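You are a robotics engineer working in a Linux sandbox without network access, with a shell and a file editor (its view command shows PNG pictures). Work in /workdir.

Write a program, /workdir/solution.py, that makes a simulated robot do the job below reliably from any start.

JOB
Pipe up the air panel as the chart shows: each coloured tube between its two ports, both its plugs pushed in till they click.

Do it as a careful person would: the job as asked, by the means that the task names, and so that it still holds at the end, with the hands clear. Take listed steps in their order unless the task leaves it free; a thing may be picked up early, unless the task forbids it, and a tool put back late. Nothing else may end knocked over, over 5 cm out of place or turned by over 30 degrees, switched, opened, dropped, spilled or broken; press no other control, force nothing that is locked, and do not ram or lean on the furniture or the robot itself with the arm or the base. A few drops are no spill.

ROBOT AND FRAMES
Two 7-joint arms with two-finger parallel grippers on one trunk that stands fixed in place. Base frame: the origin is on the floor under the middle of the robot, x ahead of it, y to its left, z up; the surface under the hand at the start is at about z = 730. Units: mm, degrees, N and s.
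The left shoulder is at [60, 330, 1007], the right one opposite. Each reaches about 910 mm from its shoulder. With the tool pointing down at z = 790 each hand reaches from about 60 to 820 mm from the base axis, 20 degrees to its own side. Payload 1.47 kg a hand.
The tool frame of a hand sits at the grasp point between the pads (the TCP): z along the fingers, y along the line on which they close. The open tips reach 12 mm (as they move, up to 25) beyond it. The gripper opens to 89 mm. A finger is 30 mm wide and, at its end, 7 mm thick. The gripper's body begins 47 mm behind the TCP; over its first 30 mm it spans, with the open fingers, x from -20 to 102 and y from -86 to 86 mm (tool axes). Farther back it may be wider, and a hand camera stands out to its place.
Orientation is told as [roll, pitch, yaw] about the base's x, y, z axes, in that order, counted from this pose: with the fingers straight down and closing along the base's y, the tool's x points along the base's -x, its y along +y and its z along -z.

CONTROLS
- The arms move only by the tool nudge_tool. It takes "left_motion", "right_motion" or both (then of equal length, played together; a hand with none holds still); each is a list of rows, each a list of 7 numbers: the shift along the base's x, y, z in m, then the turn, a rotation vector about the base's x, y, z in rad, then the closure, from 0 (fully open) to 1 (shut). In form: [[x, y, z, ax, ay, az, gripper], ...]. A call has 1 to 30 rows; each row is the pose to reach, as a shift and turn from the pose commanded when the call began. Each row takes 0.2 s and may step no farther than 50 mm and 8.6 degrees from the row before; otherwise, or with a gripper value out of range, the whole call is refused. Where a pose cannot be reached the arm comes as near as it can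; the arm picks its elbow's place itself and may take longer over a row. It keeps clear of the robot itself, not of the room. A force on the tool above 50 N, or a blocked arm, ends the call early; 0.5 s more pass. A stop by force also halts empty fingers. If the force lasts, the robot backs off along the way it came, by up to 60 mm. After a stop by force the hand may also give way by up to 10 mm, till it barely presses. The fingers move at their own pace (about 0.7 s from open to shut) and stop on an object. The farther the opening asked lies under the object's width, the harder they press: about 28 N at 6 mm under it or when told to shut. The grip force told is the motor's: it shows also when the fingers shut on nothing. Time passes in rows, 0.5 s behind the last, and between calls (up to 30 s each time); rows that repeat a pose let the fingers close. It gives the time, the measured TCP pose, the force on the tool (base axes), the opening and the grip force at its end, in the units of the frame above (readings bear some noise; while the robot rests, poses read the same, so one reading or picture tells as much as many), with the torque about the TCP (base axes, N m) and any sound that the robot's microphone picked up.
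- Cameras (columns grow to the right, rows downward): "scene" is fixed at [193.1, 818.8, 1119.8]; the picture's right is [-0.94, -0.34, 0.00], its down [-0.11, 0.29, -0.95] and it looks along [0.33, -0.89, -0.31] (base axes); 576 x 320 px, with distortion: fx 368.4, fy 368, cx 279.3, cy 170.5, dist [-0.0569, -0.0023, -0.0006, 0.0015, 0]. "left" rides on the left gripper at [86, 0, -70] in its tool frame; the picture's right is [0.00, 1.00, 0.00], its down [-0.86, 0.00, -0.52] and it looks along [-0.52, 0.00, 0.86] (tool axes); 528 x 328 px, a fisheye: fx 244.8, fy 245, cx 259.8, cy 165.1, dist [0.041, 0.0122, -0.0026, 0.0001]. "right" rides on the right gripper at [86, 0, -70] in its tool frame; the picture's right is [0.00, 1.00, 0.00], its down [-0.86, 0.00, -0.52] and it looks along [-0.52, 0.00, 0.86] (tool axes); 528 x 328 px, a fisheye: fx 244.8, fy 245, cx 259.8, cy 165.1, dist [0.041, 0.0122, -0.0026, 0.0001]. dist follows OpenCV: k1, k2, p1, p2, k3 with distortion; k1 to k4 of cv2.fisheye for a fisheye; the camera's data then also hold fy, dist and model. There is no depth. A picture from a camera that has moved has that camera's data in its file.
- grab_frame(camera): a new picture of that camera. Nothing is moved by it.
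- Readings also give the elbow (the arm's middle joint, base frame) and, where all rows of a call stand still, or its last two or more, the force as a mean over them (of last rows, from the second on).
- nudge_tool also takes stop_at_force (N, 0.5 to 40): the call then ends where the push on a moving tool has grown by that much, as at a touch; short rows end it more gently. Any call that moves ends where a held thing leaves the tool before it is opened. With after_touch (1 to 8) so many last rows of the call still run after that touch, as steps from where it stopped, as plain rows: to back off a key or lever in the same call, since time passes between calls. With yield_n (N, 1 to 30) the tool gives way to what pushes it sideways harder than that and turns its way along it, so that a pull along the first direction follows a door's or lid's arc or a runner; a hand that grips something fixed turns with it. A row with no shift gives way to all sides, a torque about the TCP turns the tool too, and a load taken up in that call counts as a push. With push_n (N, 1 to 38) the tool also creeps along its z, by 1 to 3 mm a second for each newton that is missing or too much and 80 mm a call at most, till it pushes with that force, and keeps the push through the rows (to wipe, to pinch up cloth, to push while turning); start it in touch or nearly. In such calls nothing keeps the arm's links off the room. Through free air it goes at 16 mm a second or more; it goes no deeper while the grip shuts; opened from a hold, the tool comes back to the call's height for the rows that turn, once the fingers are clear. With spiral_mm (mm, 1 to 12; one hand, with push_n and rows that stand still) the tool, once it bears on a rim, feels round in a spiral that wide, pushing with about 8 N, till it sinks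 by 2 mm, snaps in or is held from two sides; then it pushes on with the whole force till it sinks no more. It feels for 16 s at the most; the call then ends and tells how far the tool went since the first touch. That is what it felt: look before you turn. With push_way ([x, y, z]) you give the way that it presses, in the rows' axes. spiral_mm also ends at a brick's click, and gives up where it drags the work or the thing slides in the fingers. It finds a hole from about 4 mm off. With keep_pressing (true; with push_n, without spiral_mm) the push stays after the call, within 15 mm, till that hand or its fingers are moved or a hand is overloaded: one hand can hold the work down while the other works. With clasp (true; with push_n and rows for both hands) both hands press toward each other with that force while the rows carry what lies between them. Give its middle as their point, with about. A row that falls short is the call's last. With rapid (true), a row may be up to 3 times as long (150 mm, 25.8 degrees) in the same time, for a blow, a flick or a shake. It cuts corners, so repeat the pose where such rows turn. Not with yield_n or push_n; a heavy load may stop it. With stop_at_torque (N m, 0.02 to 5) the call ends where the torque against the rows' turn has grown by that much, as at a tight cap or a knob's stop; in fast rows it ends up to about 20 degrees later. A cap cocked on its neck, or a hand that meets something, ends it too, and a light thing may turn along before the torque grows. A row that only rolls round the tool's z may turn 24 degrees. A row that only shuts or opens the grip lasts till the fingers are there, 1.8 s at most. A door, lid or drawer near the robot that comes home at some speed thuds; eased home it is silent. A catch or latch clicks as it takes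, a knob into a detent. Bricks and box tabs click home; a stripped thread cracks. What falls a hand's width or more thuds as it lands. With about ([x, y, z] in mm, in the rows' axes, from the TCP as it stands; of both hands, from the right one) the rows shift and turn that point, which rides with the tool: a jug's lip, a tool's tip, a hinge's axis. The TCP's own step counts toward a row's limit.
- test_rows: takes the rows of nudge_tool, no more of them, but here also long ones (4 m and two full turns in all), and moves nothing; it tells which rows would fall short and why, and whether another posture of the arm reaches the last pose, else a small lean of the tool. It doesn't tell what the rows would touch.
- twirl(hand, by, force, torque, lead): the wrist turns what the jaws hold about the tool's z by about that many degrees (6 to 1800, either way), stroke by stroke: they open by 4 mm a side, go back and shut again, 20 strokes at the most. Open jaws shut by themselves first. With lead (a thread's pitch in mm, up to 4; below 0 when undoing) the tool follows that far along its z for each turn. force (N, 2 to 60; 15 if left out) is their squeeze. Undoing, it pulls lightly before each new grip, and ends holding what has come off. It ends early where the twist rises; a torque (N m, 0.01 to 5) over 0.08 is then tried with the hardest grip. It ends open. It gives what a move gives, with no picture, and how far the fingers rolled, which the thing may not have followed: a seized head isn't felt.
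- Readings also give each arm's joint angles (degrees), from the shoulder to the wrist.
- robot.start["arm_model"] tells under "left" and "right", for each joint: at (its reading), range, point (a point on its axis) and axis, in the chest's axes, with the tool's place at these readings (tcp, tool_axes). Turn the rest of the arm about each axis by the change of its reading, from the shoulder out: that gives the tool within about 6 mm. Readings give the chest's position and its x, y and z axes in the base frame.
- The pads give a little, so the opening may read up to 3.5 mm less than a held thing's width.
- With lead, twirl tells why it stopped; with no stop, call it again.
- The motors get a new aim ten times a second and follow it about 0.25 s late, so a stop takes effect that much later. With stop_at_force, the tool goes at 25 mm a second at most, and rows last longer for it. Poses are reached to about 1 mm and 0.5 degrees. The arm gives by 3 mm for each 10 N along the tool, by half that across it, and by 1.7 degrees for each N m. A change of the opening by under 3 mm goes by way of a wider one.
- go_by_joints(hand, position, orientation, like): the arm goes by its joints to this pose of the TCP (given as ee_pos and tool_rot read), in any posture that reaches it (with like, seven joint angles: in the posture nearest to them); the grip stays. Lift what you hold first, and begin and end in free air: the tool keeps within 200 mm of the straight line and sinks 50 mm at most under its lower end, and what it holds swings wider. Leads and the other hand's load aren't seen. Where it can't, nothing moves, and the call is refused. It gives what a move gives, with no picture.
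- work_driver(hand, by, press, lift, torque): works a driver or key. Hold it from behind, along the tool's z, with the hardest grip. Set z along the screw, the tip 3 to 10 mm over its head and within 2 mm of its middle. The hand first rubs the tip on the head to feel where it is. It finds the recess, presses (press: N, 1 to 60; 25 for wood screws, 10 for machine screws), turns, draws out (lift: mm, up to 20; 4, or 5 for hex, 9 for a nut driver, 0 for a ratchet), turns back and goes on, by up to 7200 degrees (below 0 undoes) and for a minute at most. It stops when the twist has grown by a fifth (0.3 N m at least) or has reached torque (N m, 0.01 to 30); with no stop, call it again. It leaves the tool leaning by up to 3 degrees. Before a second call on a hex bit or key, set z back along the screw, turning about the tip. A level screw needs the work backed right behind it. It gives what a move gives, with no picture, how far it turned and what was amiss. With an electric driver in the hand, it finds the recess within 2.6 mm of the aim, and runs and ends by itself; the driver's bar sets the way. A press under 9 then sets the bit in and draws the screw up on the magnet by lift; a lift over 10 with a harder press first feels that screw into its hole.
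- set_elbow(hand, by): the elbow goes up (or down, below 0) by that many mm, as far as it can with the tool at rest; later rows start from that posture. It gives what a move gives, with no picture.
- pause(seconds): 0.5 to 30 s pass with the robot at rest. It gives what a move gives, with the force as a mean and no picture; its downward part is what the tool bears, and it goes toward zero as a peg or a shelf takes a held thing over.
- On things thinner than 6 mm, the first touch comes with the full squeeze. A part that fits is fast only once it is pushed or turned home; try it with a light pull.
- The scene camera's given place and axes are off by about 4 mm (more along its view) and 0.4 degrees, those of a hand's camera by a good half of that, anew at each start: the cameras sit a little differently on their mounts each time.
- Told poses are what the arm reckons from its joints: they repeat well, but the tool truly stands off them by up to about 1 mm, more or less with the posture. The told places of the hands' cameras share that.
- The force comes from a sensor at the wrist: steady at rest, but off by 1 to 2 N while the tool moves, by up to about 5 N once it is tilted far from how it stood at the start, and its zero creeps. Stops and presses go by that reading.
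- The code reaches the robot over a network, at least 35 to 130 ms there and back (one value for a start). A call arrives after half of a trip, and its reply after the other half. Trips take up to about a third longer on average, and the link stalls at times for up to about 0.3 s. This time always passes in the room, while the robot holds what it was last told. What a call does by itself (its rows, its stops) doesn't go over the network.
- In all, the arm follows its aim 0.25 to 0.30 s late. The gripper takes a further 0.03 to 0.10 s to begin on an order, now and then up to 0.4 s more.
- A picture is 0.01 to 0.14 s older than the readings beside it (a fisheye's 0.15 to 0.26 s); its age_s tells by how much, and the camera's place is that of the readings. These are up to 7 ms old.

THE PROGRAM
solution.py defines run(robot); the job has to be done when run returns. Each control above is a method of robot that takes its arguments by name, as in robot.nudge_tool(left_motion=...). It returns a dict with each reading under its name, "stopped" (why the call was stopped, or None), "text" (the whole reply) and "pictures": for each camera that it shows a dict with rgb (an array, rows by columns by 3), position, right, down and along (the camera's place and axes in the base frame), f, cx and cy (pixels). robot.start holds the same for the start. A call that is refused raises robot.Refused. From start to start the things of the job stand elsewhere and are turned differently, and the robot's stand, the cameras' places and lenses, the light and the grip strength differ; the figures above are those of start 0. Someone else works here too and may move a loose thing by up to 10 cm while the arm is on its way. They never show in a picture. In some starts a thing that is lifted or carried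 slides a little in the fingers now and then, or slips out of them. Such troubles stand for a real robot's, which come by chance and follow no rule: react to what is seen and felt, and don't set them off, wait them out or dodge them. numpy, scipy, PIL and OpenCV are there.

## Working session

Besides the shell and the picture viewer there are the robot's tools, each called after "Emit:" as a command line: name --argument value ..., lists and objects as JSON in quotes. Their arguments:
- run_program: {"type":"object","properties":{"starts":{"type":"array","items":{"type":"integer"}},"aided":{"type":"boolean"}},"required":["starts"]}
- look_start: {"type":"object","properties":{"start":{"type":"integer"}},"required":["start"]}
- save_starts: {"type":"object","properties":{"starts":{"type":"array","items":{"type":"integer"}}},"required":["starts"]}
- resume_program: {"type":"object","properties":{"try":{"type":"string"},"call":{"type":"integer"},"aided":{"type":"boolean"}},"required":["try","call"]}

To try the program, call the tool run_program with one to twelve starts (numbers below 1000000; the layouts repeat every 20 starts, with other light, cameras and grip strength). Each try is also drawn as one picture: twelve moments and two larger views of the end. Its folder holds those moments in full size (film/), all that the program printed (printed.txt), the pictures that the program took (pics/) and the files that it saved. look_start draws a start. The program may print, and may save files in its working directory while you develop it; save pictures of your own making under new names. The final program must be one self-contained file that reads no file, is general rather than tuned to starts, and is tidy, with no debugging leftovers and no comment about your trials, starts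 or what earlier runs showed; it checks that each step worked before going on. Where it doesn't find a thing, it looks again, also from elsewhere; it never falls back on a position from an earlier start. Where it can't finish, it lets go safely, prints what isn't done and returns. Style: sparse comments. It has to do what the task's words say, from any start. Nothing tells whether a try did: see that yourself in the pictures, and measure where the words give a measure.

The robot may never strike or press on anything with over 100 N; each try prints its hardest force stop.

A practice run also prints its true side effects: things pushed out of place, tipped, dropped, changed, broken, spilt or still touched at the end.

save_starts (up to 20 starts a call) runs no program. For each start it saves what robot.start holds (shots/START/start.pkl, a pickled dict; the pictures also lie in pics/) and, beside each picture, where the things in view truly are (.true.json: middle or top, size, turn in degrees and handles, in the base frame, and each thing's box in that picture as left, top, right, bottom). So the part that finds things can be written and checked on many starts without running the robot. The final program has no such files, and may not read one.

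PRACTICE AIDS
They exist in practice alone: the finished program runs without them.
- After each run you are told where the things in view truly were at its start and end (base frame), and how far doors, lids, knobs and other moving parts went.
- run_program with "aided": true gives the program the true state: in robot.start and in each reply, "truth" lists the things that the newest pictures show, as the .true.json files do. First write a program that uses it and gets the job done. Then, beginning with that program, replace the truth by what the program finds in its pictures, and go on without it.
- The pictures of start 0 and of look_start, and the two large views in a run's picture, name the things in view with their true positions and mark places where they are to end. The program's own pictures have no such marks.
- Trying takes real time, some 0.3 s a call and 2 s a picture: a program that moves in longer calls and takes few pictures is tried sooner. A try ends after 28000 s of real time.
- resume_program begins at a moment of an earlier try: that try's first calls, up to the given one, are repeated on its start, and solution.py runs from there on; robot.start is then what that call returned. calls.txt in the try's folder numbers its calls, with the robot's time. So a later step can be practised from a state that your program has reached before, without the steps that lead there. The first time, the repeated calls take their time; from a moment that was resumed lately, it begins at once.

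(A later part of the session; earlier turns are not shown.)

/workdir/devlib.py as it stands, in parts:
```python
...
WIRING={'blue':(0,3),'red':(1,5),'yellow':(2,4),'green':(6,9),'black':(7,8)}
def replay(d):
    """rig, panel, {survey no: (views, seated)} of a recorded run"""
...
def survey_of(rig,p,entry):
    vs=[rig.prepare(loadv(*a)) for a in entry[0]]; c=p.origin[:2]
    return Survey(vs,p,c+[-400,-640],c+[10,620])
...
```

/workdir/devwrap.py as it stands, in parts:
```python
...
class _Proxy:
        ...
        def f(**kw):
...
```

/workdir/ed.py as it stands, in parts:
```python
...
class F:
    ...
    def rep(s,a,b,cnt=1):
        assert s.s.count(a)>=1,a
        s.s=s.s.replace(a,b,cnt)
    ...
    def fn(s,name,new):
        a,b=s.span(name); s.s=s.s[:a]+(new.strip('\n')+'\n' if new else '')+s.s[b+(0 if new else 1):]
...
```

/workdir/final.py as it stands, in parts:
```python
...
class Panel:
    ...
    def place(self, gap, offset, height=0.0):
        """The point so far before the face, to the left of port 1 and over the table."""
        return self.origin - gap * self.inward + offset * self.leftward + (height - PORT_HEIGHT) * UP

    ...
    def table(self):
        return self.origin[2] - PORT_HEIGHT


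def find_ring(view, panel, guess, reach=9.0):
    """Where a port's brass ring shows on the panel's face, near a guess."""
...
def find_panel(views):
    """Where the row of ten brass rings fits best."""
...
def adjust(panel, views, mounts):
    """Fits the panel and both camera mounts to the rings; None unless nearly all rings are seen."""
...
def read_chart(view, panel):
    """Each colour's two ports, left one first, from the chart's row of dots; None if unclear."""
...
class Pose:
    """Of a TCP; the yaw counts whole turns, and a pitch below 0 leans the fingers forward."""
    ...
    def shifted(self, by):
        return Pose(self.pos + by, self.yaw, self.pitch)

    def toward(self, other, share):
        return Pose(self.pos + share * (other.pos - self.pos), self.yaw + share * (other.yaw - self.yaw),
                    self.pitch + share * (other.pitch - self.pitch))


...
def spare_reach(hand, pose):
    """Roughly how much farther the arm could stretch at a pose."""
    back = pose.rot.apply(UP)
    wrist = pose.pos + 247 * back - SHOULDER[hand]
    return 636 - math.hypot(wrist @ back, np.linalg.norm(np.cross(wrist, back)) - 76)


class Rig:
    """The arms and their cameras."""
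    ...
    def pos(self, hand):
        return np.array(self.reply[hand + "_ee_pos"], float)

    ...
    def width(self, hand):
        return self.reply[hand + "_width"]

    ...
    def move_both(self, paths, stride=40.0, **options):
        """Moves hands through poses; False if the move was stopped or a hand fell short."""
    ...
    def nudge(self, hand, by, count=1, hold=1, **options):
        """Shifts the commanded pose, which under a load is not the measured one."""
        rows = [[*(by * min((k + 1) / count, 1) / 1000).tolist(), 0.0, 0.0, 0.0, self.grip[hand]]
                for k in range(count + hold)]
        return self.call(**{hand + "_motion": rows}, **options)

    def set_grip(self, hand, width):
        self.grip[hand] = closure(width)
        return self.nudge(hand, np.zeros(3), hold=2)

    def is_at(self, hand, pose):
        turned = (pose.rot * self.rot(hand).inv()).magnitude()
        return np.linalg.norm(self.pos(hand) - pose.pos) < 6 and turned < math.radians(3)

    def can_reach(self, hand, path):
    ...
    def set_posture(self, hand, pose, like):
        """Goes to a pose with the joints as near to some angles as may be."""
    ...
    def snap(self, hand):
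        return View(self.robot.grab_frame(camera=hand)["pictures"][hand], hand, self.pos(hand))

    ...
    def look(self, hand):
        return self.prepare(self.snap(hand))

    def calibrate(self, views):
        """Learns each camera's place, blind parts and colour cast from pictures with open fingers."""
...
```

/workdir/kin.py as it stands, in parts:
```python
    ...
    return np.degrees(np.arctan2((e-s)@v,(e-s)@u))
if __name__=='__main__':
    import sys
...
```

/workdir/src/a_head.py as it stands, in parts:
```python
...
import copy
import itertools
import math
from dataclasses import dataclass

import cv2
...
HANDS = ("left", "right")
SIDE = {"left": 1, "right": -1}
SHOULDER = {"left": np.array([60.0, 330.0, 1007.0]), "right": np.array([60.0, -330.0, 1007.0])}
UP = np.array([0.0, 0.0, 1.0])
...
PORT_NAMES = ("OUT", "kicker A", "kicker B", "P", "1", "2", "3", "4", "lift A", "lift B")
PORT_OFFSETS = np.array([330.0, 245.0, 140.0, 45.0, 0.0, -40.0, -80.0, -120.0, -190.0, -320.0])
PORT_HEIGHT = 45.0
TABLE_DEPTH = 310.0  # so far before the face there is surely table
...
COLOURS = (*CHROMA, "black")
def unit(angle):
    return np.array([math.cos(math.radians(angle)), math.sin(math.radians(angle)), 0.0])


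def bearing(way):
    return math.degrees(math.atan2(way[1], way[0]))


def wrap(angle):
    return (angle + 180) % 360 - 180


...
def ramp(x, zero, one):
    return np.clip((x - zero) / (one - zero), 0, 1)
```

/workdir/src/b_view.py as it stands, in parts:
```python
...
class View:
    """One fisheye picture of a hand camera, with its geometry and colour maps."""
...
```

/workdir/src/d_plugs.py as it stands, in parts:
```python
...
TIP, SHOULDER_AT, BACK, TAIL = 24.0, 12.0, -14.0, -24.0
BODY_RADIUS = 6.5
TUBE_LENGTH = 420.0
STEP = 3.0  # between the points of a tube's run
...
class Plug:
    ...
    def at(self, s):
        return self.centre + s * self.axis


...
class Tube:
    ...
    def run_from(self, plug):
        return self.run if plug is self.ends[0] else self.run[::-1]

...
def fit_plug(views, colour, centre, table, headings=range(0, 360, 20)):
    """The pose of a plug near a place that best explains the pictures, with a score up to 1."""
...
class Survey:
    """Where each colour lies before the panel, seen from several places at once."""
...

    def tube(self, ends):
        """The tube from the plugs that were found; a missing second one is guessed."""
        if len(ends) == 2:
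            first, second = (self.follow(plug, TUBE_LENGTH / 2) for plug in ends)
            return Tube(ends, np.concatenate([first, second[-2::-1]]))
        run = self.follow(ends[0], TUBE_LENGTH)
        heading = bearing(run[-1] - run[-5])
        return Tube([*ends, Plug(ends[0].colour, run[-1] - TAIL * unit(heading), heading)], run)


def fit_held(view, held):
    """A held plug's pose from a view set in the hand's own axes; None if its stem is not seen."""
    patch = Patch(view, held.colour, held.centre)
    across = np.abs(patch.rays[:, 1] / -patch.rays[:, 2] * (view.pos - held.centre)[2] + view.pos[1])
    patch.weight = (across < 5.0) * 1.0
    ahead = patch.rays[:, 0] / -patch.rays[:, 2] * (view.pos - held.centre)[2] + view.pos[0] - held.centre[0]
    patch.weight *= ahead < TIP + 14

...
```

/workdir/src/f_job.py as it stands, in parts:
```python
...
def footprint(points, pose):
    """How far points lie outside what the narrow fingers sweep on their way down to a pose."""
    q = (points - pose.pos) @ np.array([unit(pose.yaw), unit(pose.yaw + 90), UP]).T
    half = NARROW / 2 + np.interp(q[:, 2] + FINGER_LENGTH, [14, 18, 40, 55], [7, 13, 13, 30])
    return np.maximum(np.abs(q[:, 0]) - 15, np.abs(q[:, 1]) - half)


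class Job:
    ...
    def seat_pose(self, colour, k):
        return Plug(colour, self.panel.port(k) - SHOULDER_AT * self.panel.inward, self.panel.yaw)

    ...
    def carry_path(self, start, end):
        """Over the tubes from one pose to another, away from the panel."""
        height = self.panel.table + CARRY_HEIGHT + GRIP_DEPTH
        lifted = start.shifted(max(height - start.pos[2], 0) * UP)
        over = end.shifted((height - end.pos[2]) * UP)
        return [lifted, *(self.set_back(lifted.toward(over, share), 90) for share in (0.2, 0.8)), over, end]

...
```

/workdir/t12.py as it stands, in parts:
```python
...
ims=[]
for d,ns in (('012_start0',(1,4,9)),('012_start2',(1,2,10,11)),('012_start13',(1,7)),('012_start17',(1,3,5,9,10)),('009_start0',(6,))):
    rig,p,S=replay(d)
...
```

View /workdir/v/a.png

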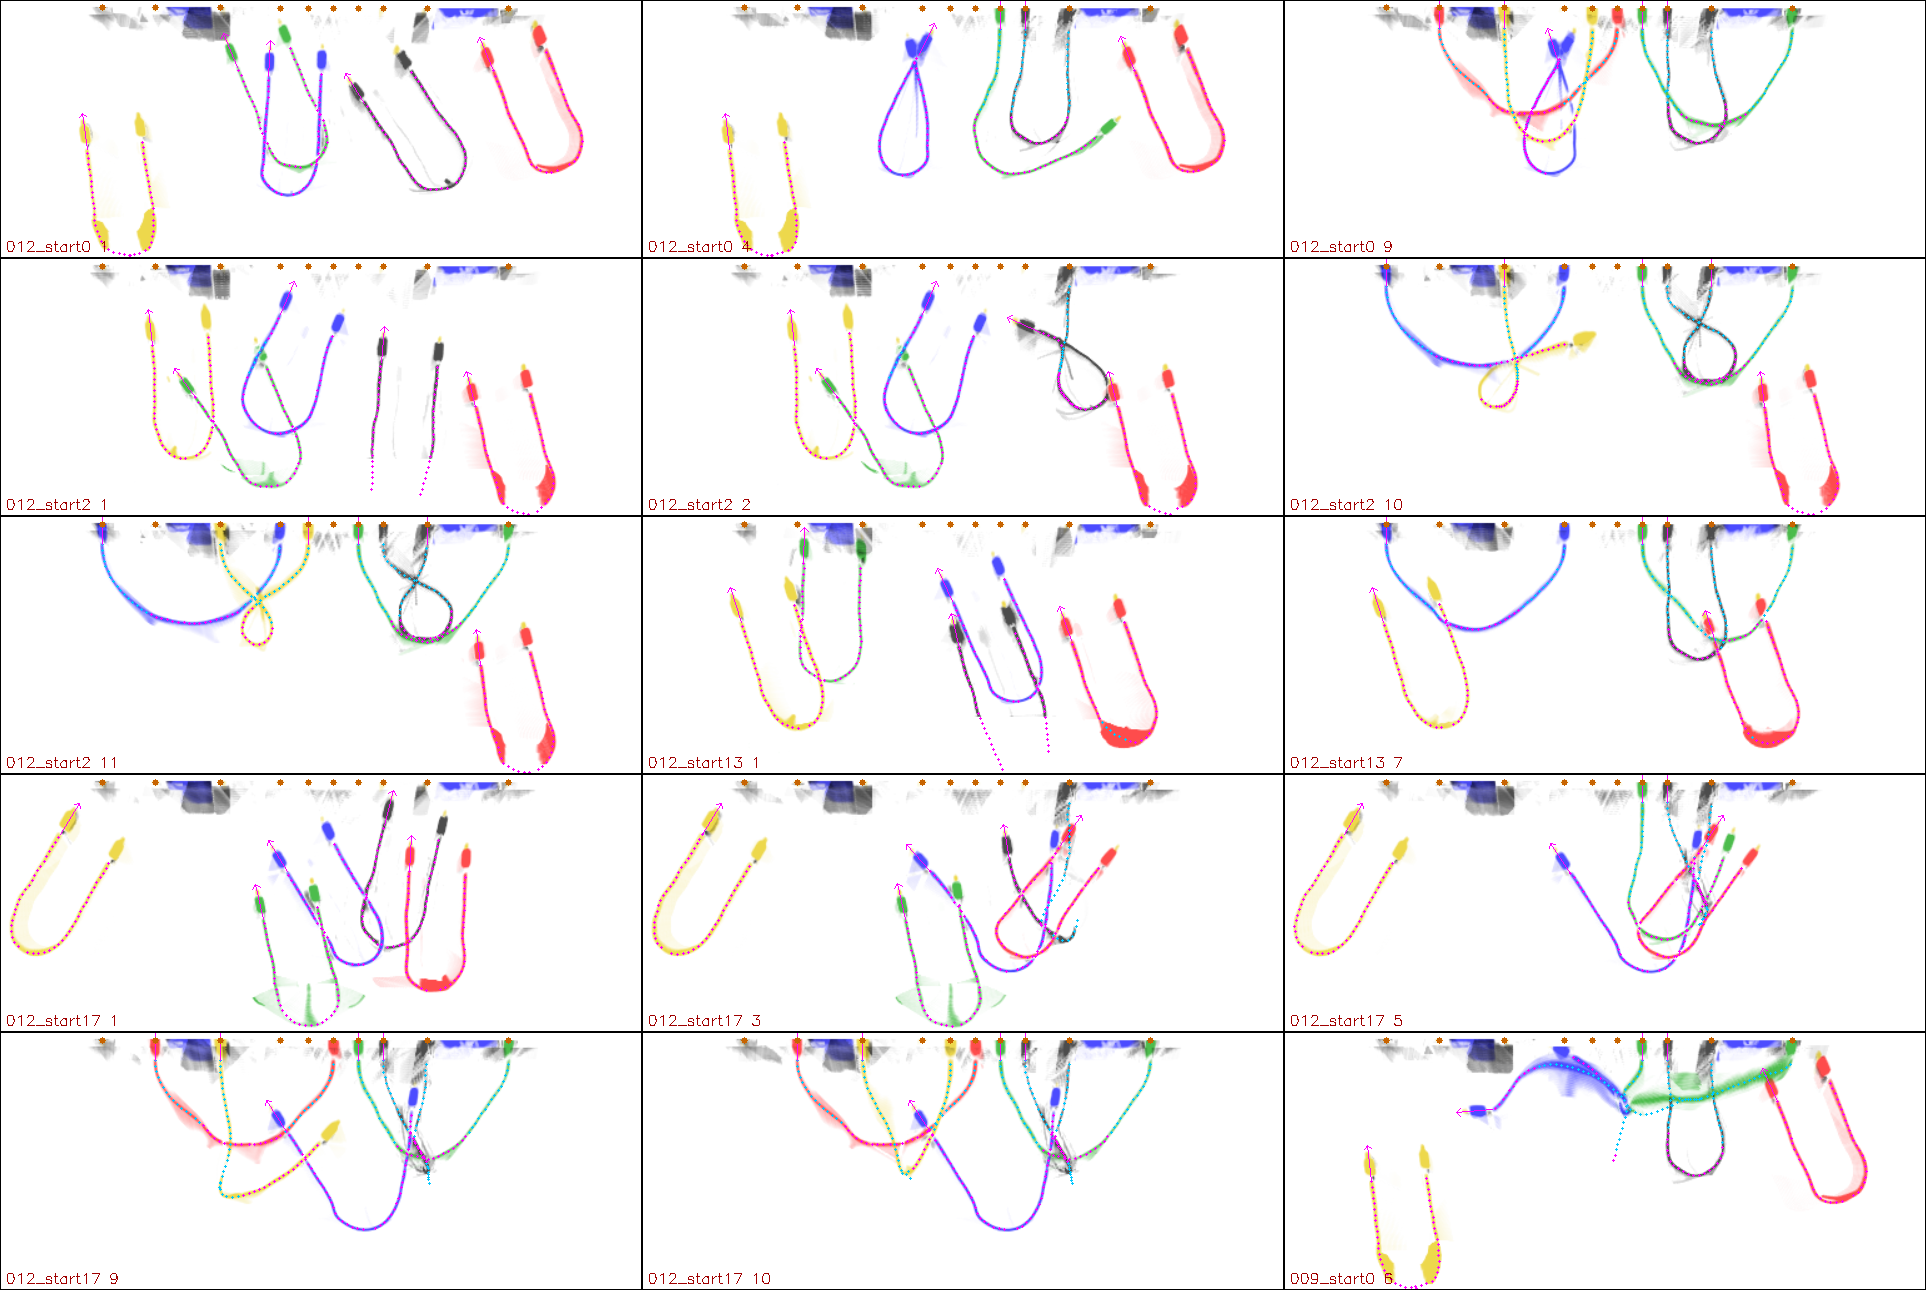

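```bash
cd /workdir; python - <<'E'
from ed import F
with F('src/d_plugs.py') as f:
    f.fn('follow','''
    def follow(self, plug, length, worth):
        """The smooth line of a given length from a plug's tail that gathers the most worth, and how much."""
        bends = np.radians([0, 2, -2, 5, -5, 9, -9, 14, -14, 21, -21, 30, -30])
        paths = np.array([[complex(*plug.at(TAIL)[:2])]])
        heading, score = np.radians([plug.heading + 180]), np.zeros(1)
        for _ in range(round(length / (2 * STEP))):
            heading = (heading[:, None] + bends).ravel()
            parent = np.arange(len(heading)) // len(bends)
            ahead = paths[parent, -1:] + np.outer(np.exp(1j * heading), [STEP, 2 * STEP])
            score = (score[:, None] - 3.5 * bends ** 2).ravel() + self.read(worth, ahead).mean(1)
            order = np.argsort(-score)
            kinds = np.round(ahead[order, 1] / 1.5) + 1e4 * np.round(heading[order] / 0.1)
            keep = order[np.sort(np.unique(kinds, return_index=True)[1])[:300]]
            paths, heading, score = np.hstack([paths[parent[keep]], ahead[keep]]), heading[keep], score[keep]
        height = ndimage.median_filter(self.read(self.line_z[COLOURS.index(plug.colour)], paths[0]), 15)
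        return np.stack([paths[0].real, paths[0].imag, self.panel.table + height], -1), score[0]
''')
    f.fn('cells','''
    def read(self, layer, places):
        cells = (places - complex(*self.low)) / self.CELL
        return ndimage.map_coordinates(layer, [cells.real, cells.imag], order=1)
''')
    f.fn('tube','''
    def tube(self, ends):
        """The tube that runs from the plugs that were found; a missing second plug is guessed."""
        line = self.line[COLOURS.index(ends[0].colour)]
        worth = np.maximum(ramp(line - 0.7 * ndimage.median_filter(line, 9), 0.05, 0.6), 0.25 * self.beyond)
        if len(ends) == 1:
            run = self.follow(ends[0], TUBE_LENGTH, worth)[0]
            heading = bearing(run[-1] - run[-5])
            return Tube([*ends, Plug(ends[0].colour, run[-1] - TAIL * unit(heading), heading)], run)
        rated = []
        for a, b in (ends, ends[::-1]):
            first, score = self.follow(a, TUBE_LENGTH / 2, worth)
            taken = cKDTree(first[:-8, :2]).query(self.grid[..., :2], distance_upper_bound=5)[0] < 5
            second, more = self.follow(b, TUBE_LENGTH / 2, worth * (1 - 0.7 * taken))
            rated.append((score + more, Tube([a, b], np.concatenate([first, second[-2::-1]]))))
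        return max(rated, key=lambda pair: pair[0])[1]
''')
E
cat > src/f_plan.py <<'E'


# ---------------------------------------------------------------- planning

GRIP_AT = -6.0  # where along a plug the fingers take it
GRIP_DEPTH = 20.0  # a held plug's axis lies so far beyond the TCP
FINGER_LENGTH = 25.0
NARROW = 22.0  # finger opening among the tubes
CARRY_HEIGHT = 68.0
STANDOFF = 24.0  # of a plug's tip from the face, where it is lined up
TRAVEL = TIP - SHOULDER_AT
LEAN = -45.0  # of the hand from which a tube hangs
HANG = 491.0  # from that hand down to the far plug's tip


@dataclass
class Move:
    """One grip: on a plug, or on its tube a lead behind it; a landing is where the far plug is laid first."""
    hand: str
    plug: Plug
    grasp: Pose
    end: Pose
    port: int = None
    landing: Plug = None
    lead: float = 0.0


def footprint(points, pose):
    """How far points lie outside what the narrow fingers sweep on their way down to a pose."""
    q = (points - pose.pos) @ np.array([unit(pose.yaw), unit(pose.yaw + 90), UP]).T
    half = NARROW / 2 + np.interp(q[:, 2] + FINGER_LENGTH, [14, 18, 40, 55], [7, 13, 13, 30])
    return np.maximum(np.abs(q[:, 0]) - 15, np.abs(q[:, 1]) - half)


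def cheapest(pairs, count, stride=1):
    return sorted(pairs, key=lambda pair: pair[0])[:count * stride:stride]


class Planner:
    """What is known of the work, and which move brings it on.

    The tubes lie woven through each other. So a tube is lifted by one plug till it hangs free and is laid
    down again on top of the rest; the held plug goes into its port, and the other one follows with the next
    move. A plug that the fingers cannot get at is first drawn into the open by its tube.
    """

    def __init__(self, panel, wiring):
        self.panel, self.wiring = panel, wiring
        self.seated, self.loose, self.tubes = set(), {}, {}
        self.setbacks = []

    # ---- poses and paths

    def seat(self, colour, k):
        return Plug(colour, self.panel.port(k) - SHOULDER_AT * self.panel.inward, self.panel.yaw)

    def grasp_pose(self, plug, yaw):
        facing = math.cos(math.radians(yaw - plug.heading))
        pose = Pose(plug.at(GRIP_AT), yaw, -float(np.clip(plug.rise, -25, 25)) * facing)
        pose.pos = pose.pos + pose.rot.apply(GRIP_DEPTH * UP)
        lowest = pose.pos[2] + pose.rot.apply([[-15, 0, -FINGER_LENGTH], [15, 0, -FINGER_LENGTH]])[:, 2].min()
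        return pose.shifted(max(self.panel.table + 1.2 - lowest, 0) * UP)

    def on_table(self, place, yaw, height=BODY_RADIUS + GRIP_DEPTH):
        return Pose(np.r_[place[:2], self.panel.table + height], yaw)

    def port_pose(self, k, gap):
        return Pose(self.panel.place(gap + TIP - GRIP_AT, PORT_OFFSETS[k], PORT_HEIGHT + GRIP_DEPTH), self.panel.yaw)

    def set_back(self, pose, gap):
        return pose.shifted(min(self.panel.gap(pose.pos) - gap, 0) * self.panel.inward)

    def carry_path(self, start, end):
        """Over the tubes from one pose to another, away from the panel."""
        height = self.panel.table + CARRY_HEIGHT + GRIP_DEPTH
        lifted = start.shifted(max(height - start.pos[2], 0) * UP)
        over = end.shifted((height - end.pos[2]) * UP)
        return [lifted, *(self.set_back(lifted.toward(over, share), 90) for share in (0.2, 0.8)), over, end]

    def touch_pose(self, landing):
        return Pose(np.r_[landing.at(50)[:2], self.panel.table + HANG], landing.heading, LEAN)

    def route(self, move, start):
        """A move's path in three parts: drawing the tube out, laying it down, and closing in on the end."""
        if move.lead:
            return self.pinch_route(move, start)
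        if move.landing is None:
            return self.carry_path(start, move.end), [], []
        touch = self.touch_pose(move.landing)
        lift = [start.shifted(70 * UP)]
        middle = self.set_back(start, 120).pos
        outward = (middle - SHOULDER[move.hand]) * [1, 1, 0]
        for height, lean in ((190, 0), (310, 0.3), (420, 0.65), (HANG + 35, 1)):
            pose = Pose(np.r_[middle[:2], self.panel.table + height], 0.5 * bearing(outward), lean * LEAN)
            while spare_reach(move.hand, pose) < 25:
                pose = pose.shifted(-0.03 * outward)
            lift.append(pose)
        drawn = Pose(touch.pos - 170 * (unit(touch.yaw) + UP), touch.yaw, LEAN / 3)
        *laying, end = self.carry_path(drawn, move.end)
        return [*lift, touch.shifted(35 * UP)], [touch, *laying], [end]

    def pinch_route(self, move, start):
        height = move.lead + 60
        if self.anchor(move.plug.colour) is not None:
            height = min(height, max(330 - move.lead, 60))
        behind = unit(move.landing.heading)
        top = move.end.shifted(height * UP + max(height - 50, 20) * behind)
        glide = [top.shifted(-30 * UP), move.end.shifted(8 * UP)]
        return [self.set_back(start.shifted(height * UP), 70), top], glide, [move.end]

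    def path(self, move):
        path = [move.grasp.shifted(70 * UP), move.grasp, *itertools.chain(*self.route(move, move.grasp))]
        return path if move.port is None else [*path, self.port_pose(move.port, -TRAVEL - 6)]

    def loop(self, colour):
        """Where a tube will run once both its plugs are in."""
        a, b = PORT_OFFSETS[list(self.wiring[colour])]
        bulge = 0.5 * math.sqrt(max(400 ** 2 - 1.2 * (a - b) ** 2, 0))
        return np.array([self.panel.place(36 + 4 * bulge * t * (1 - t), a + (b - a) * t * t * (3 - 2 * t))
                         for t in np.linspace(0, 1, 80)])

    # ---- what is in the way

    def others(self, colour):
        return np.concatenate([np.zeros((1, 3))] + [t.points() for c, t in self.tubes.items() if c != colour])

    def room(self, plug, pose, lead=0.0):
        points = np.concatenate([self.others(plug.colour), self.tubes[plug.colour].points(plug, lead)])
        return footprint(points, pose).min()

    def is_open(self, hand, pose):
        """Whether a hand can stand at a pose: in reach, and clear of the panel."""
        if spare_reach(hand, pose) < 0 or not -75 < pose.yaw * SIDE[hand] < 215:
            return False
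        fingers = pose.pos + pose.rot.apply([[x, y, -FINGER_LENGTH] for x in (-15, 15) for y in (-18, 18)])
        body = pose.pos + pose.rot.apply([[x, y, 50] for x in (20, -105) for y in (-55, 55)])
        return self.panel.gap(fingers).min() > 16 and self.panel.gap(body).min() > -8

    def troubles(self, colour, place):
        return sum(c == colour and np.linalg.norm((at - place)[:2]) < 25 for c, at in self.setbacks)

    # ---- choosing

    def anchor(self, colour):
        """The tail of a tube's plug that is already in."""
        return next((self.seat(colour, k).at(TAIL) for k in self.wiring[colour] if k in self.seated), None)

    def ports_for(self, plug):
        """A plug's port and the tube's other one, such that the tube keeps its bend and gets no twist."""
        ports = self.wiring[plug.colour]
        if self.anchor(plug.colour) is not None:
            return ports if ports[1] in self.seated else ports[::-1]
        return ports[::self.tubes[plug.colour].side(plug)]

    def takers(self, k):
        return [hand for hand in HANDS if spare_reach(hand, self.port_pose(k, -TRAVEL - 6)) > 0]

    def sites(self, colour, k, anchor):
        """Places from which a plug can be taken to its port, each with a cost for how crowded it is."""
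        things, takers = cKDTree(self.others(colour)[:, :2]), self.takers(k)
        side = 1 if k == self.wiring[colour][0] else -1
        sites = []
        for gap, offset, swing in itertools.product(range(90, 271, 20), range(-480, 481, 15), (0, 40, 80)):
            site = Plug(colour, self.panel.place(gap, offset, BODY_RADIUS), self.panel.yaw + side * swing)
            if site.centre[0] < 330 or self.panel.gap(site.at(-70)) > TABLE_DEPTH:
                continue
            if anchor is not None:
                apart = site.centre - anchor
                if apart @ self.panel.leftward * side < 80 + 1.5 * swing or np.linalg.norm(apart) > 330:
                    continue
            pose = self.on_table(site.centre, site.heading)
            if not any(spare_reach(hand, pose) > 40 and site.heading * SIDE[hand] > -50 for hand in takers):
                continue
            room = things.query([site.at(s)[:2] for s in (-35, -10, 15)])[0].min()
            cost = 8 * max(50 - room, 0) + 0.2 * abs(offset - PORT_OFFSETS[k]) + 0.3 * swing + 0.1 * gap
            sites.append((cost, site))
        return cheapest(sites, len(sites))

    def plug_moves(self, plug, sites):
        """Moves by the plug itself: to its port, or to a place from where it gets there."""
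        colour, anchor = plug.colour, self.anchor(plug.colour)
        k, other = self.ports_for(plug)
        side = 1 if k == self.wiring[colour][0] else -1
        heading = 45 * side + wrap(plug.heading - 45 * side)
        for hand, flip in itertools.product(HANDS, (0, 180, -180)):
            grasp = self.grasp_pose(plug, heading + flip)
            room = self.room(plug, grasp)
            if room < 1 or not self.is_open(hand, grasp):
                continue
            cost = 350 * self.troubles(colour, grasp.pos) + 0.5 * abs(grasp.yaw) + 8 * max(10 - room, 0)
            cost += max(60 - spare_reach(hand, grasp), 0)
            if not flip and hand in self.takers(k):
                end = self.port_pose(k, STANDOFF)
                if anchor is not None:
                    yield cost, Move(hand, plug, grasp, end, k)
                    continue
                landings = ((extra, site) for extra, site in sites(colour, other, k)
                            if self.is_open(hand, self.touch_pose(site)))
                for extra, landing in itertools.islice(landings, 0, 12, 4):
                    yield cost + extra, Move(hand, plug, grasp, end, k, landing)
                continue
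            relays = []
            for extra, site in sites(colour, k, None if anchor is None else other):
                end, far = self.on_table(site.centre, site.heading + flip), np.linalg.norm(site.centre - plug.centre)
                landing = None
                if anchor is None and far > 130:
                    landing = replace(site, centre=site.centre - 110 * side * self.panel.leftward)
                    if flip or site.heading != self.panel.yaw or not self.is_open(hand, self.touch_pose(landing)):
                        continue
                if self.is_open(hand, end):
                    relays.append((cost + extra + 500, Move(hand, plug, grasp, end, None, landing)))
                if len(relays) == 12:
                    break
            yield from relays[::4]

    def pinch_moves(self, plug, sites):
        """Moves that draw a plug into the open by its tube."""
        colour, anchor = plug.colour, self.anchor(plug.colour)
        k, other = self.ports_for(plug)
        run = self.tubes[colour].run_from(plug)
        for hand, flip in itertools.product(HANDS, (0, 180)):
            pinches = []
            for i in range(9, 100, 4):
                lead, heading = STEP * i, bearing(run[i - 4] - run[i + 4]) + flip
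                yaw = 70 * SIDE[hand] + wrap(heading - 70 * SIDE[hand])
                grasp = self.on_table(run[i], yaw, FINGER_LENGTH + 0.5)
                if run[i, 2] > self.panel.table + 16 or self.panel.gap(run[i]) > TABLE_DEPTH - 5:
                    continue
                room = self.room(plug, grasp, lead)
                if room > 2 and self.is_open(hand, grasp):
                    cost = 350 * self.troubles(colour, grasp.pos) + 0.5 * abs(yaw) + 10 * max(12 - room, 0)
                    pinches.append((cost + abs(lead - 50), grasp, lead))
            for cost, grasp, lead in cheapest(pinches, 2, 2):
                draws = []
                for extra, site in sites(colour, k, None if anchor is None else other):
                    end = self.on_table(site.at(TAIL - lead), site.heading + flip * SIDE[hand], FINGER_LENGTH + 3)
                    far = np.linalg.norm(site.centre - plug.centre)
                    if far < 30 or self.panel.gap(end.pos) > TABLE_DEPTH or not self.is_open(hand, end):
                        continue
                    move = Move(hand, plug, grasp, end, None, site, lead)
                    top = self.pinch_route(move, grasp)[0][-1].pos - FINGER_LENGTH * UP
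                    if anchor is None or max(np.linalg.norm([top, end.pos] - anchor, axis=1)) < 390 - lead:
                        draws.append((cost + extra + 0.3 * far + 700, move))
                    if len(draws) == 40:
                        break
                yield from cheapest(draws, 2, 5)

    def hindrance(self, colour):
        """How much a tube, once it is in, would lie in the way of those that are still to do."""
        if self.anchor(colour) is not None:
            return -700
        loop, cost = cKDTree(self.loop(colour)[:, :2]), 0
        for other, plugs in self.loose.items():
            if other != colour and plugs:
                covered = [loop.query(plug.at(GRIP_AT)[:2])[0] < 38
                           or self.room(plug, self.grasp_pose(plug, plug.heading)) < 1 for plug in plugs]
                if loop.query(self.tubes[other].points()[:, :2])[0].min() < 25:
                    cost += 120 + 60 * sum(covered) + 300 * all(covered)
        return cost

    def moves(self):
        """Every move that might bring the work on, best first."""
        @functools.cache
        def sites(colour, k, anchored):
            return self.sites(colour, k, None if anchored is None else self.seat(colour, anchored).at(TAIL))

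        rated = []
        for colour, tube in self.tubes.items():
            free = [end for end in tube.ends if end in self.loose[colour] or end.score == 0]
            base = self.hindrance(colour) if free else 0
            for plug in free:
                found = self.plug_moves(plug, sites) if plug.score else ()
                rated += [(base + cost, move) for cost, move in (*found, *self.pinch_moves(plug, sites))]
        return [move for _, move in cheapest(rated, 60)]
E
sed -i 's/^        return Plug(colour, self.panel.port(k) - SHOULDER_AT \* self.panel.inward, self.panel.yaw)$/        return Plug(colour, self.panel.port(k) - SHOULDER_AT * self.panel.inward, self.panel.yaw, score=1.0)/' src/f_plan.py
git -C /workdir status 2>/dev/null | head -1; mv src/f_job.py f_job_old.py
cat > src/g_job.py <<'E'


# ---------------------------------------------------------------- the job

GUARD = 4.0  # a plug's latch holds about twice this pull
ELBOW_OUT = [-122, 62, 135, 146, -48, 85, -130]
MOST_MOVES = 45


class Job:
    def __init__(self, robot):
        self.rig = Rig(robot)
        self.panel = self.plan = self.survey = None

    # ---- looking

    def park(self):
        """Takes both hands out of the way, and undoes the drift of their elbows."""
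        poses = {hand: Pose(np.array([370.0, 380.0 * SIDE[hand], 980.0]), 15 * SIDE[hand], -10) for hand in HANDS}
        self.rig.grip = dict.fromkeys(HANDS, 0.0)
        self.rig.move_both({hand: [pose] for hand, pose in poses.items()})
        for hand, pose in poses.items():
            if np.abs(np.array(self.rig.reply[hand + "_joint angles"]) - ELBOW_OUT).max() > 20:
                self.rig.set_posture(hand, pose, ELBOW_OUT)

    def look_round(self, shift=0.0):
        """Four pictures of the table before the panel."""
        outer = {h: Pose(self.panel.place(150 + shift, 320 * SIDE[h] + shift, 270), 0, 20) for h in HANDS}
        inner = {h: Pose(self.panel.place(230 - shift, 120 * SIDE[h] + shift, 240), 0, -10) for h in HANDS}
        views = []
        self.rig.grip = dict.fromkeys(HANDS, 0.0)
        for left, right in ((outer, inner), (inner, outer)):
            self.rig.move_both({"left": [left["left"]], "right": [right["right"]]})
            views += [self.rig.look(hand) for hand in HANDS]
        return views

    def locate_panel(self):
        rig = self.rig
        self.park()
        views = [View(rig.robot.start["pictures"][h], h, rig.robot.start[h + "_ee_pos"]) for h in HANDS]
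        views += [rig.snap(hand) for hand in HANDS]
        for x, y, pitch in ((400, 50, -35), (330, -50, -25), (420, 150, -20)):
            rig.move_both({h: [Pose(np.array([x, y + 200.0 * SIDE[h], 900.0]), 0, pitch)] for h in HANDS})
            views += [rig.snap(hand) for hand in HANDS]
            rig.calibrate(views)
            found = adjust(find_panel(views), views, rig.mounts)
            if found:
                self.panel = found[0]
                views += self.look_round()
                rig.calibrate(views)
                self.panel, rig.mounts = adjust(self.panel, views, rig.mounts) or found
                return True
        return False

    def read_wiring(self):
        for hand, gap, offset, height in (("left", 70, 60, 235), ("right", 70, -40, 235), ("left", 30, 160, 260),
                                          ("right", 140, -120, 220), ("left", 140, 0, 260)):
            self.park()
            self.rig.move(hand, Pose(self.panel.place(gap, offset, height), 0, -48))
            wiring = read_chart(self.rig.look(hand), self.panel)
            if wiring:
                return wiring
        return None

    def take_stock(self, shift):
        """Finds every loose plug and the run of each tube, from more places if a plug is missing."""
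        plan, views, corner = self.plan, [], self.panel.origin[:2]
        for more in (0.0, 30.0, -30.0):
            views += self.look_round(shift + more)
            self.survey = Survey(views, self.panel, corner + [-400, -640], corner + [10, 620])
            plan.tubes, missing = {}, 0
            for colour, ports in plan.wiring.items():
                ends = [plan.seat(colour, k) for k in ports if k in plan.seated]
                plan.loose[colour] = self.survey.plugs(colour, 2 - len(ends), [end.centre for end in ends])
                ends += plan.loose[colour]
                missing += 2 - len(ends)
                if ends:
                    plan.tubes[colour] = self.survey.tube(ends)
            if not missing:
                break
        self.park()

    def looks_seated(self, colour, k):
        seat = self.plan.seat(colour, k)
        seen = fit_plug(self.survey.views, colour, seat.centre, self.panel.table, [seat.heading])
        return seen is not None and seen.score > 0.3 and np.linalg.norm(seen.centre - seat.centre) < 4

    def look_closely(self, hand, plug, yaw):
        """The plug's pose from near by, or None if it is no longer there."""
        hover = self.plan.grasp_pose(plug, yaw).shifted(75 * UP)
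        aside = self.plan.set_back(hover.shifted(15 * UP + 45 * unit(yaw) + 60 * unit(yaw + 90 * SIDE[hand])), 30)
        aside.pitch = 12
        views = []
        for path in ([aside.shifted(50 * UP), aside], [hover]):
            self.rig.move(hand, *path, width=89)
            views.append(self.rig.look(hand))
        seen = fit_plug(views, plug.colour, plug.centre, self.panel.table, [plug.heading, plug.heading + 180])
        if seen is None or seen.score < 0.5 or np.linalg.norm(seen.centre - plug.centre) > 12:
            return None
        return seen if abs(wrap(seen.heading - plug.heading)) < 25 else None

    def sight(self, hand, held, k):
        """From one picture: the held plug's pose in the hand, the port's place, and the camera's in the hand."""
        rig = self.rig
        view = rig.look(hand)
        rot, tcp = rig.rot(hand), rig.pos(hand)
        port = self.panel.port(k)
        ring = find_ring(view, self.panel, port, 5.0)
        if ring is not None:
            ray = (ring - view.pos) / np.linalg.norm(ring - view.pos)
            port = view.pos + ray * ((port - view.pos) @ ray)
        view.pos, view.axes = rot.inv().apply(view.pos - tcp), rot.inv().apply(view.axes)
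        return fit_held(view, held), port, view.pos

    # ---- handling

    def close_on(self, hand, grasp, least, most):
        """Comes down with narrow fingers and shuts them; gives whether they hold a thing of some width."""
        rig = self.rig
        rig.move(hand, grasp.shifted(62 * UP), width=NARROW)
        if not rig.is_at(hand, grasp.shifted(62 * UP)):
            return False
        rig.move(hand, grasp, stop_at_force=GUARD)
        if np.linalg.norm(rig.pos(hand) - grasp.pos) > 3.5:
            return False
        rig.set_grip(hand, 0)
        return least < rig.width(hand) < most

    def pick(self, move):
        """Takes a plug; gives its pose in the hand's own upright axes, or None."""
        rig, hand, plug = self.rig, move.hand, move.plug
        seen = self.look_closely(hand, plug, move.grasp.yaw)
        if seen is None:
            return None
        grasp = self.plan.grasp_pose(seen, move.grasp.yaw + wrap(seen.heading - plug.heading))
        if not self.close_on(hand, grasp, 11, 14.5):
            return None
        back = rig.rot(hand).inv()
        centre, axis = back.apply(seen.centre - rig.pos(hand)), back.apply(seen.axis)
        return Plug(plug.colour, centre * [1, 0, 1], 0, math.degrees(math.asin(axis[2])))

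    def pinch(self, move):
        self.rig.move(move.hand, move.grasp.shifted(140 * UP))
        return self.close_on(move.hand, move.grasp, 1.5, 5.5)

    def carry(self, move):
        """Takes what is held to the move's end; False if it snags or slips out, or the arm falls short."""
        rig, hand = self.rig, move.hand
        least = 0.6 * rig.width(hand)
        drawing, laying, closing = self.plan.route(move, rig.pose(hand))
        for pose in drawing:
            rig.move(hand, pose, stop_at_force=GUARD)
            if not rig.is_at(hand, pose) or rig.width(hand) < least:
                return False
        if laying:
            rig.move(hand, *laying, stride=20)
            if rig.width(hand) > least:
                rig.move(hand, *closing, stop_at_force=GUARD)
        return rig.is_at(hand, move.end) and rig.width(hand) > least

    def lay_down(self, hand):
        """Puts whatever is held on the table."""
        here = self.rig.pose(hand)
        if self.rig.width(hand) > 1.5:
            back = self.plan.set_back(here, 75)
            self.rig.move(hand, back, self.plan.on_table(back.pos, here.yaw, 30), stop_at_force=GUARD + 2)

    def withdraw(self, hand):
        """Lets go and rises clear of the tubes and the panel."""
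        rig = self.rig
        rig.set_grip(hand, NARROW + 2)
        here = rig.pose(hand)
        risen = here.shifted(max(self.panel.table + 150 - here.pos[2], 0) * UP)
        rig.move(hand, risen, stride=20)
        rig.move(hand, Pose(self.plan.set_back(risen, 120).pos + 60 * UP), width=89)

    def push_home(self, hand, tip, port, feel):
        """Pushes a plug in from just before its port; gives whether it clicked, and how deep it went."""
        rig, inward = self.rig, self.panel.inward
        rig.heard = ""
        if feel:
            rig.nudge(hand, 4 * inward)
            rig.nudge(hand, np.zeros(3), push_n=18, push_way=inward.tolist(), spiral_mm=6)
        else:
            rig.nudge(hand, (5 + TRAVEL + 9) * inward, count=13, stop_at_force=15)
        depth = (rig.pos(hand) + rig.rot(hand).apply(tip) - port) @ inward
        if depth > 6 and "snap" not in rig.heard:
            rig.nudge(hand, 16 * inward, count=10, stop_at_force=22)
        return "snap" in rig.heard, depth

    def insert(self, hand, held, k):
        rig, inward = self.rig, self.panel.inward
        held, port, eye = self.sight(hand, held, k)
        if held is None:
            return False
        tip = held.at(TIP)
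        pitch = float(np.clip(held.rise - np.clip(held.rise, -2.5, 2.5), -15, 6))
        for attempt in range(3):
            aim = Pose(port - 5 * inward, self.panel.yaw, pitch)
            aim.pos = aim.pos - aim.rot.apply(tip)
            rig.move(hand, aim, stride=10)
            rig.move(hand, aim)
            clicked, depth = self.push_home(hand, tip, port, attempt == 2)
            if clicked:
                return True
            rig.nudge(hand, -(max(depth, 0) + 8) * inward, count=4)
            if depth < 6:
                tip = eye + (tip - eye) * (1 - depth / (tip - eye)[0])
        return False

    def carry_out(self, move):
        held = self.pinch(move) if move.lead else self.pick(move)
        done = bool(held) and self.carry(move) and (move.port is None or self.insert(move.hand, held, move.port))
        if held and not done:
            self.lay_down(move.hand)
        self.withdraw(move.hand)
        return done

    def press_again(self, k):
        """Feels for the plug in a port and pushes it home; False if there is none."""
        rig, grasp = self.rig, self.plan.port_pose(k, -TRAVEL - 2).shifted(-8 * self.panel.inward)
        hand = max(HANDS, key=lambda h: spare_reach(h, grasp))
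        rig.move(hand, self.plan.set_back(grasp, 60).shifted(120 * UP))
        there = self.close_on(hand, grasp, 11, 14.5)
        if there:
            rig.nudge(hand, 20 * self.panel.inward, count=12, stop_at_force=18)
        self.withdraw(hand)
        self.park()
        return there

    def next_move(self):
        return next((m for m in self.plan.moves() if self.rig.can_reach(m.hand, self.plan.path(m))), None)

    def work(self):
        if not self.locate_panel():
            print("Not done: the panel's ports were not found.")
            return
        wiring = self.read_wiring()
        if not wiring:
            print("Not done: the chart could not be read.")
            return
        plan = self.plan = Planner(self.panel, wiring)
        colours = {k: colour for colour, ports in wiring.items() for k in ports}
        idle = 0
        for _ in range(MOST_MOVES):
            self.take_stock(shift=(0, 15, -15)[idle])
            if plan.seated == set(colours):
                plan.seated = {k for k in colours if self.looks_seated(colours[k], k) or self.press_again(k)}
                if plan.seated == set(colours):
                    break
                continue
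            move = self.next_move()
            if move is None:
                idle += 1
                if idle == 3:
                    break
                continue
            idle = 0
            done = self.carry_out(move)
            if done and move.port is not None:
                plan.seated.add(move.port)
            else:
                plan.setbacks.append((move.plug.colour, move.grasp.pos))
        for k in sorted(set(colours) - plan.seated):
            print(f"Not done: the {colours[k]} tube is not in port {PORT_NAMES[k]}.")
E
python - <<'E'
from ed import F
with F('src/a_head.py') as f:
    f.rep('import itertools\n','import functools\nimport itertools\n')
    f.rep('import dataclass\n','import dataclass, replace\n')
E
cat > t13.py <<'E'
from devlib import *
def fm(m): return '%s %s@%s y%.0f lead%.0f k%s -> %s y%.0f%s'%(m.hand[0],m.plug.colour,m.grasp.pos[:2].round(),m.grasp.yaw,m.lead,m.port,m.end.pos[:2].round(),m.end.yaw,' land%s h%.0f'%(m.landing.centre[:2].round(),m.landing.heading) if m.landing else '')
if __name__=='__main__':
  for d,ns in (('012_start0',(1,4,9)),('012_start2',(1,2,11)),('012_start13',(1,7)),('012_start17',(1,5,10)),('009_start0',(6,))):
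    rig,p,S=replay(d)
    for n in ns:
        sv=survey_of(rig,p,S[n]); P=Planner(p,WIRING); P.seated=set(S[n][1]); out=[]
        for c,ports in WIRING.items():
            ends=[P.seat(c,k) for k in ports if k in P.seated]
            for k in ports:
                q=fit_plug(sv.views,c,P.seat(c,k).centre,p.table,[p.yaw]); e=np.linalg.norm(q.centre-P.seat(c,k).centre)
                if k in P.seated and (e>3 or q.score<.35) or k not in P.seated and q.score>.2: out.append('%s%s %.0f/%.2f'%(c[:3],k in P.seated,e,q.score))
            P.loose[c]=sv.plugs(c,2-len(ends),[e.centre for e in ends]); P.tubes[c]=sv.tube(ends+P.loose[c])
        t=time.time(); M=P.moves()
        print(d,n,'%.1fs'%(time.time()-t),len(M),out)
        for m in M[:1]+[m for m in M if m.lead][:1]: print('    ',fm(m))
E
python t13.py
```

```text
012_start0 1 4.7s 60 []
     r black@[ 544. -157.] y34 lead0 k8 -> [ 580. -191.] y-0 land[ 524. -106.] h-0
     l black@[ 486. -195.] y32 lead51 kNone -> [ 469. -196.] y-0 land[ 544. -196.] h-0
012_start0 4 2.8s 60 []
     r green@[ 439. -251.] y-49 lead0 k9 -> [ 580. -321.] y-0
     l green@[ 398. -195.] y-64 lead51 kNone -> [ 329. -286.] y-0 land[ 404. -286.] h-0
012_start0 9 1.0s 30 []
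     l blue@[500.  79.] y-29 lead63 kNone -> [458. 299.] y-0 land[545. 299.] h-0
     l blue@[500.  79.] y-29 lead63 kNone -> [458. 299.] y-0 land[545. 299.] h-0
012_start2 1 4.4s 60 []
     r black@[ 445. -169.] y-5 lead0 k7 -> [ 530. -171.] y-0 land[ 474. -261.] h-0
     l black@[ 376. -163.] y-2 lead51 kNone -> [ 419. -171.] y-0 land[ 494. -171.] h-0
012_start2 2 3.8s 60 []
     r black@[ 483. -178.] y66 lead0 k7 -> [ 530. -171.] y-0
     l black@[ 434. -270.] y52 lead87 kNone -> [ 343. -156.] y-0 land[ 454. -156.] h-0
012_start2 11 0.6s 36 []
     r red@[ 396. -401.] y14 lead0 k5 -> [530. -91.] y-0 land[354. 159.] h-0
     r red@[ 329. -419.] y15 lead51 kNone -> [ 359. -111.] y-0 land[ 434. -111.] h-0
012_start13 1 4.1s 60 []
     l blue@[423.  53.] y25 lead0 k0 -> [480. 379.] y-0 land[423. 109.] h-0
     l black@[272.  17.] y20 lead63 kNone -> [256.  79.] y-0 land[343.  79.] h-0
012_start13 7 1.2s 60 []
     l yellow@[390. 388.] y18 lead0 k2 -> [479. 189.] y-0 land[423.  49.] h-0
     l yellow@[325. 367.] y15 lead51 kNone -> [386. 226.] y40 land[444. 274.] h40
012_start17 1 4.2s 60 []
     l blue@[503. 142.] y31 lead0 k0 -> [580. 429.] y-0 land[544. 144.] h-40
     l blue@[498.  38.] y30 lead39 kNone -> [481. 144.] y-0 land[544. 144.] h-0
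012_start17 5 2.6s 60 []
     l blue@[501. 143.] y34 lead0 k0 -> [580. 429.] y-0 land[524. 144.] h-0
     l green@[459.  37.] y-16 lead279 kNone -> [491.  38.] y100 land[ 544. -261.] h-80
012_start17 10 0.7s 32 []
     l blue@[433.  99.] y31 lead63 kNone -> [437. 384.] y-0 land[524. 384.] h-0
     l blue@[433.  99.] y31 lead63 kNone -> [437. 384.] y-0 land[524. 384.] h-0
009_start0 6 1.9s 60 ['blaTrue 4/0.41']
     l blue@[519. 176.] y94 lead0 k0 -> [580. 329.] y-0 land[524.  44.] h-0
     l blue@[558. 125.] y-34 lead51 kNone -> [469. 209.] y180 land[544. 209.] h-0
```

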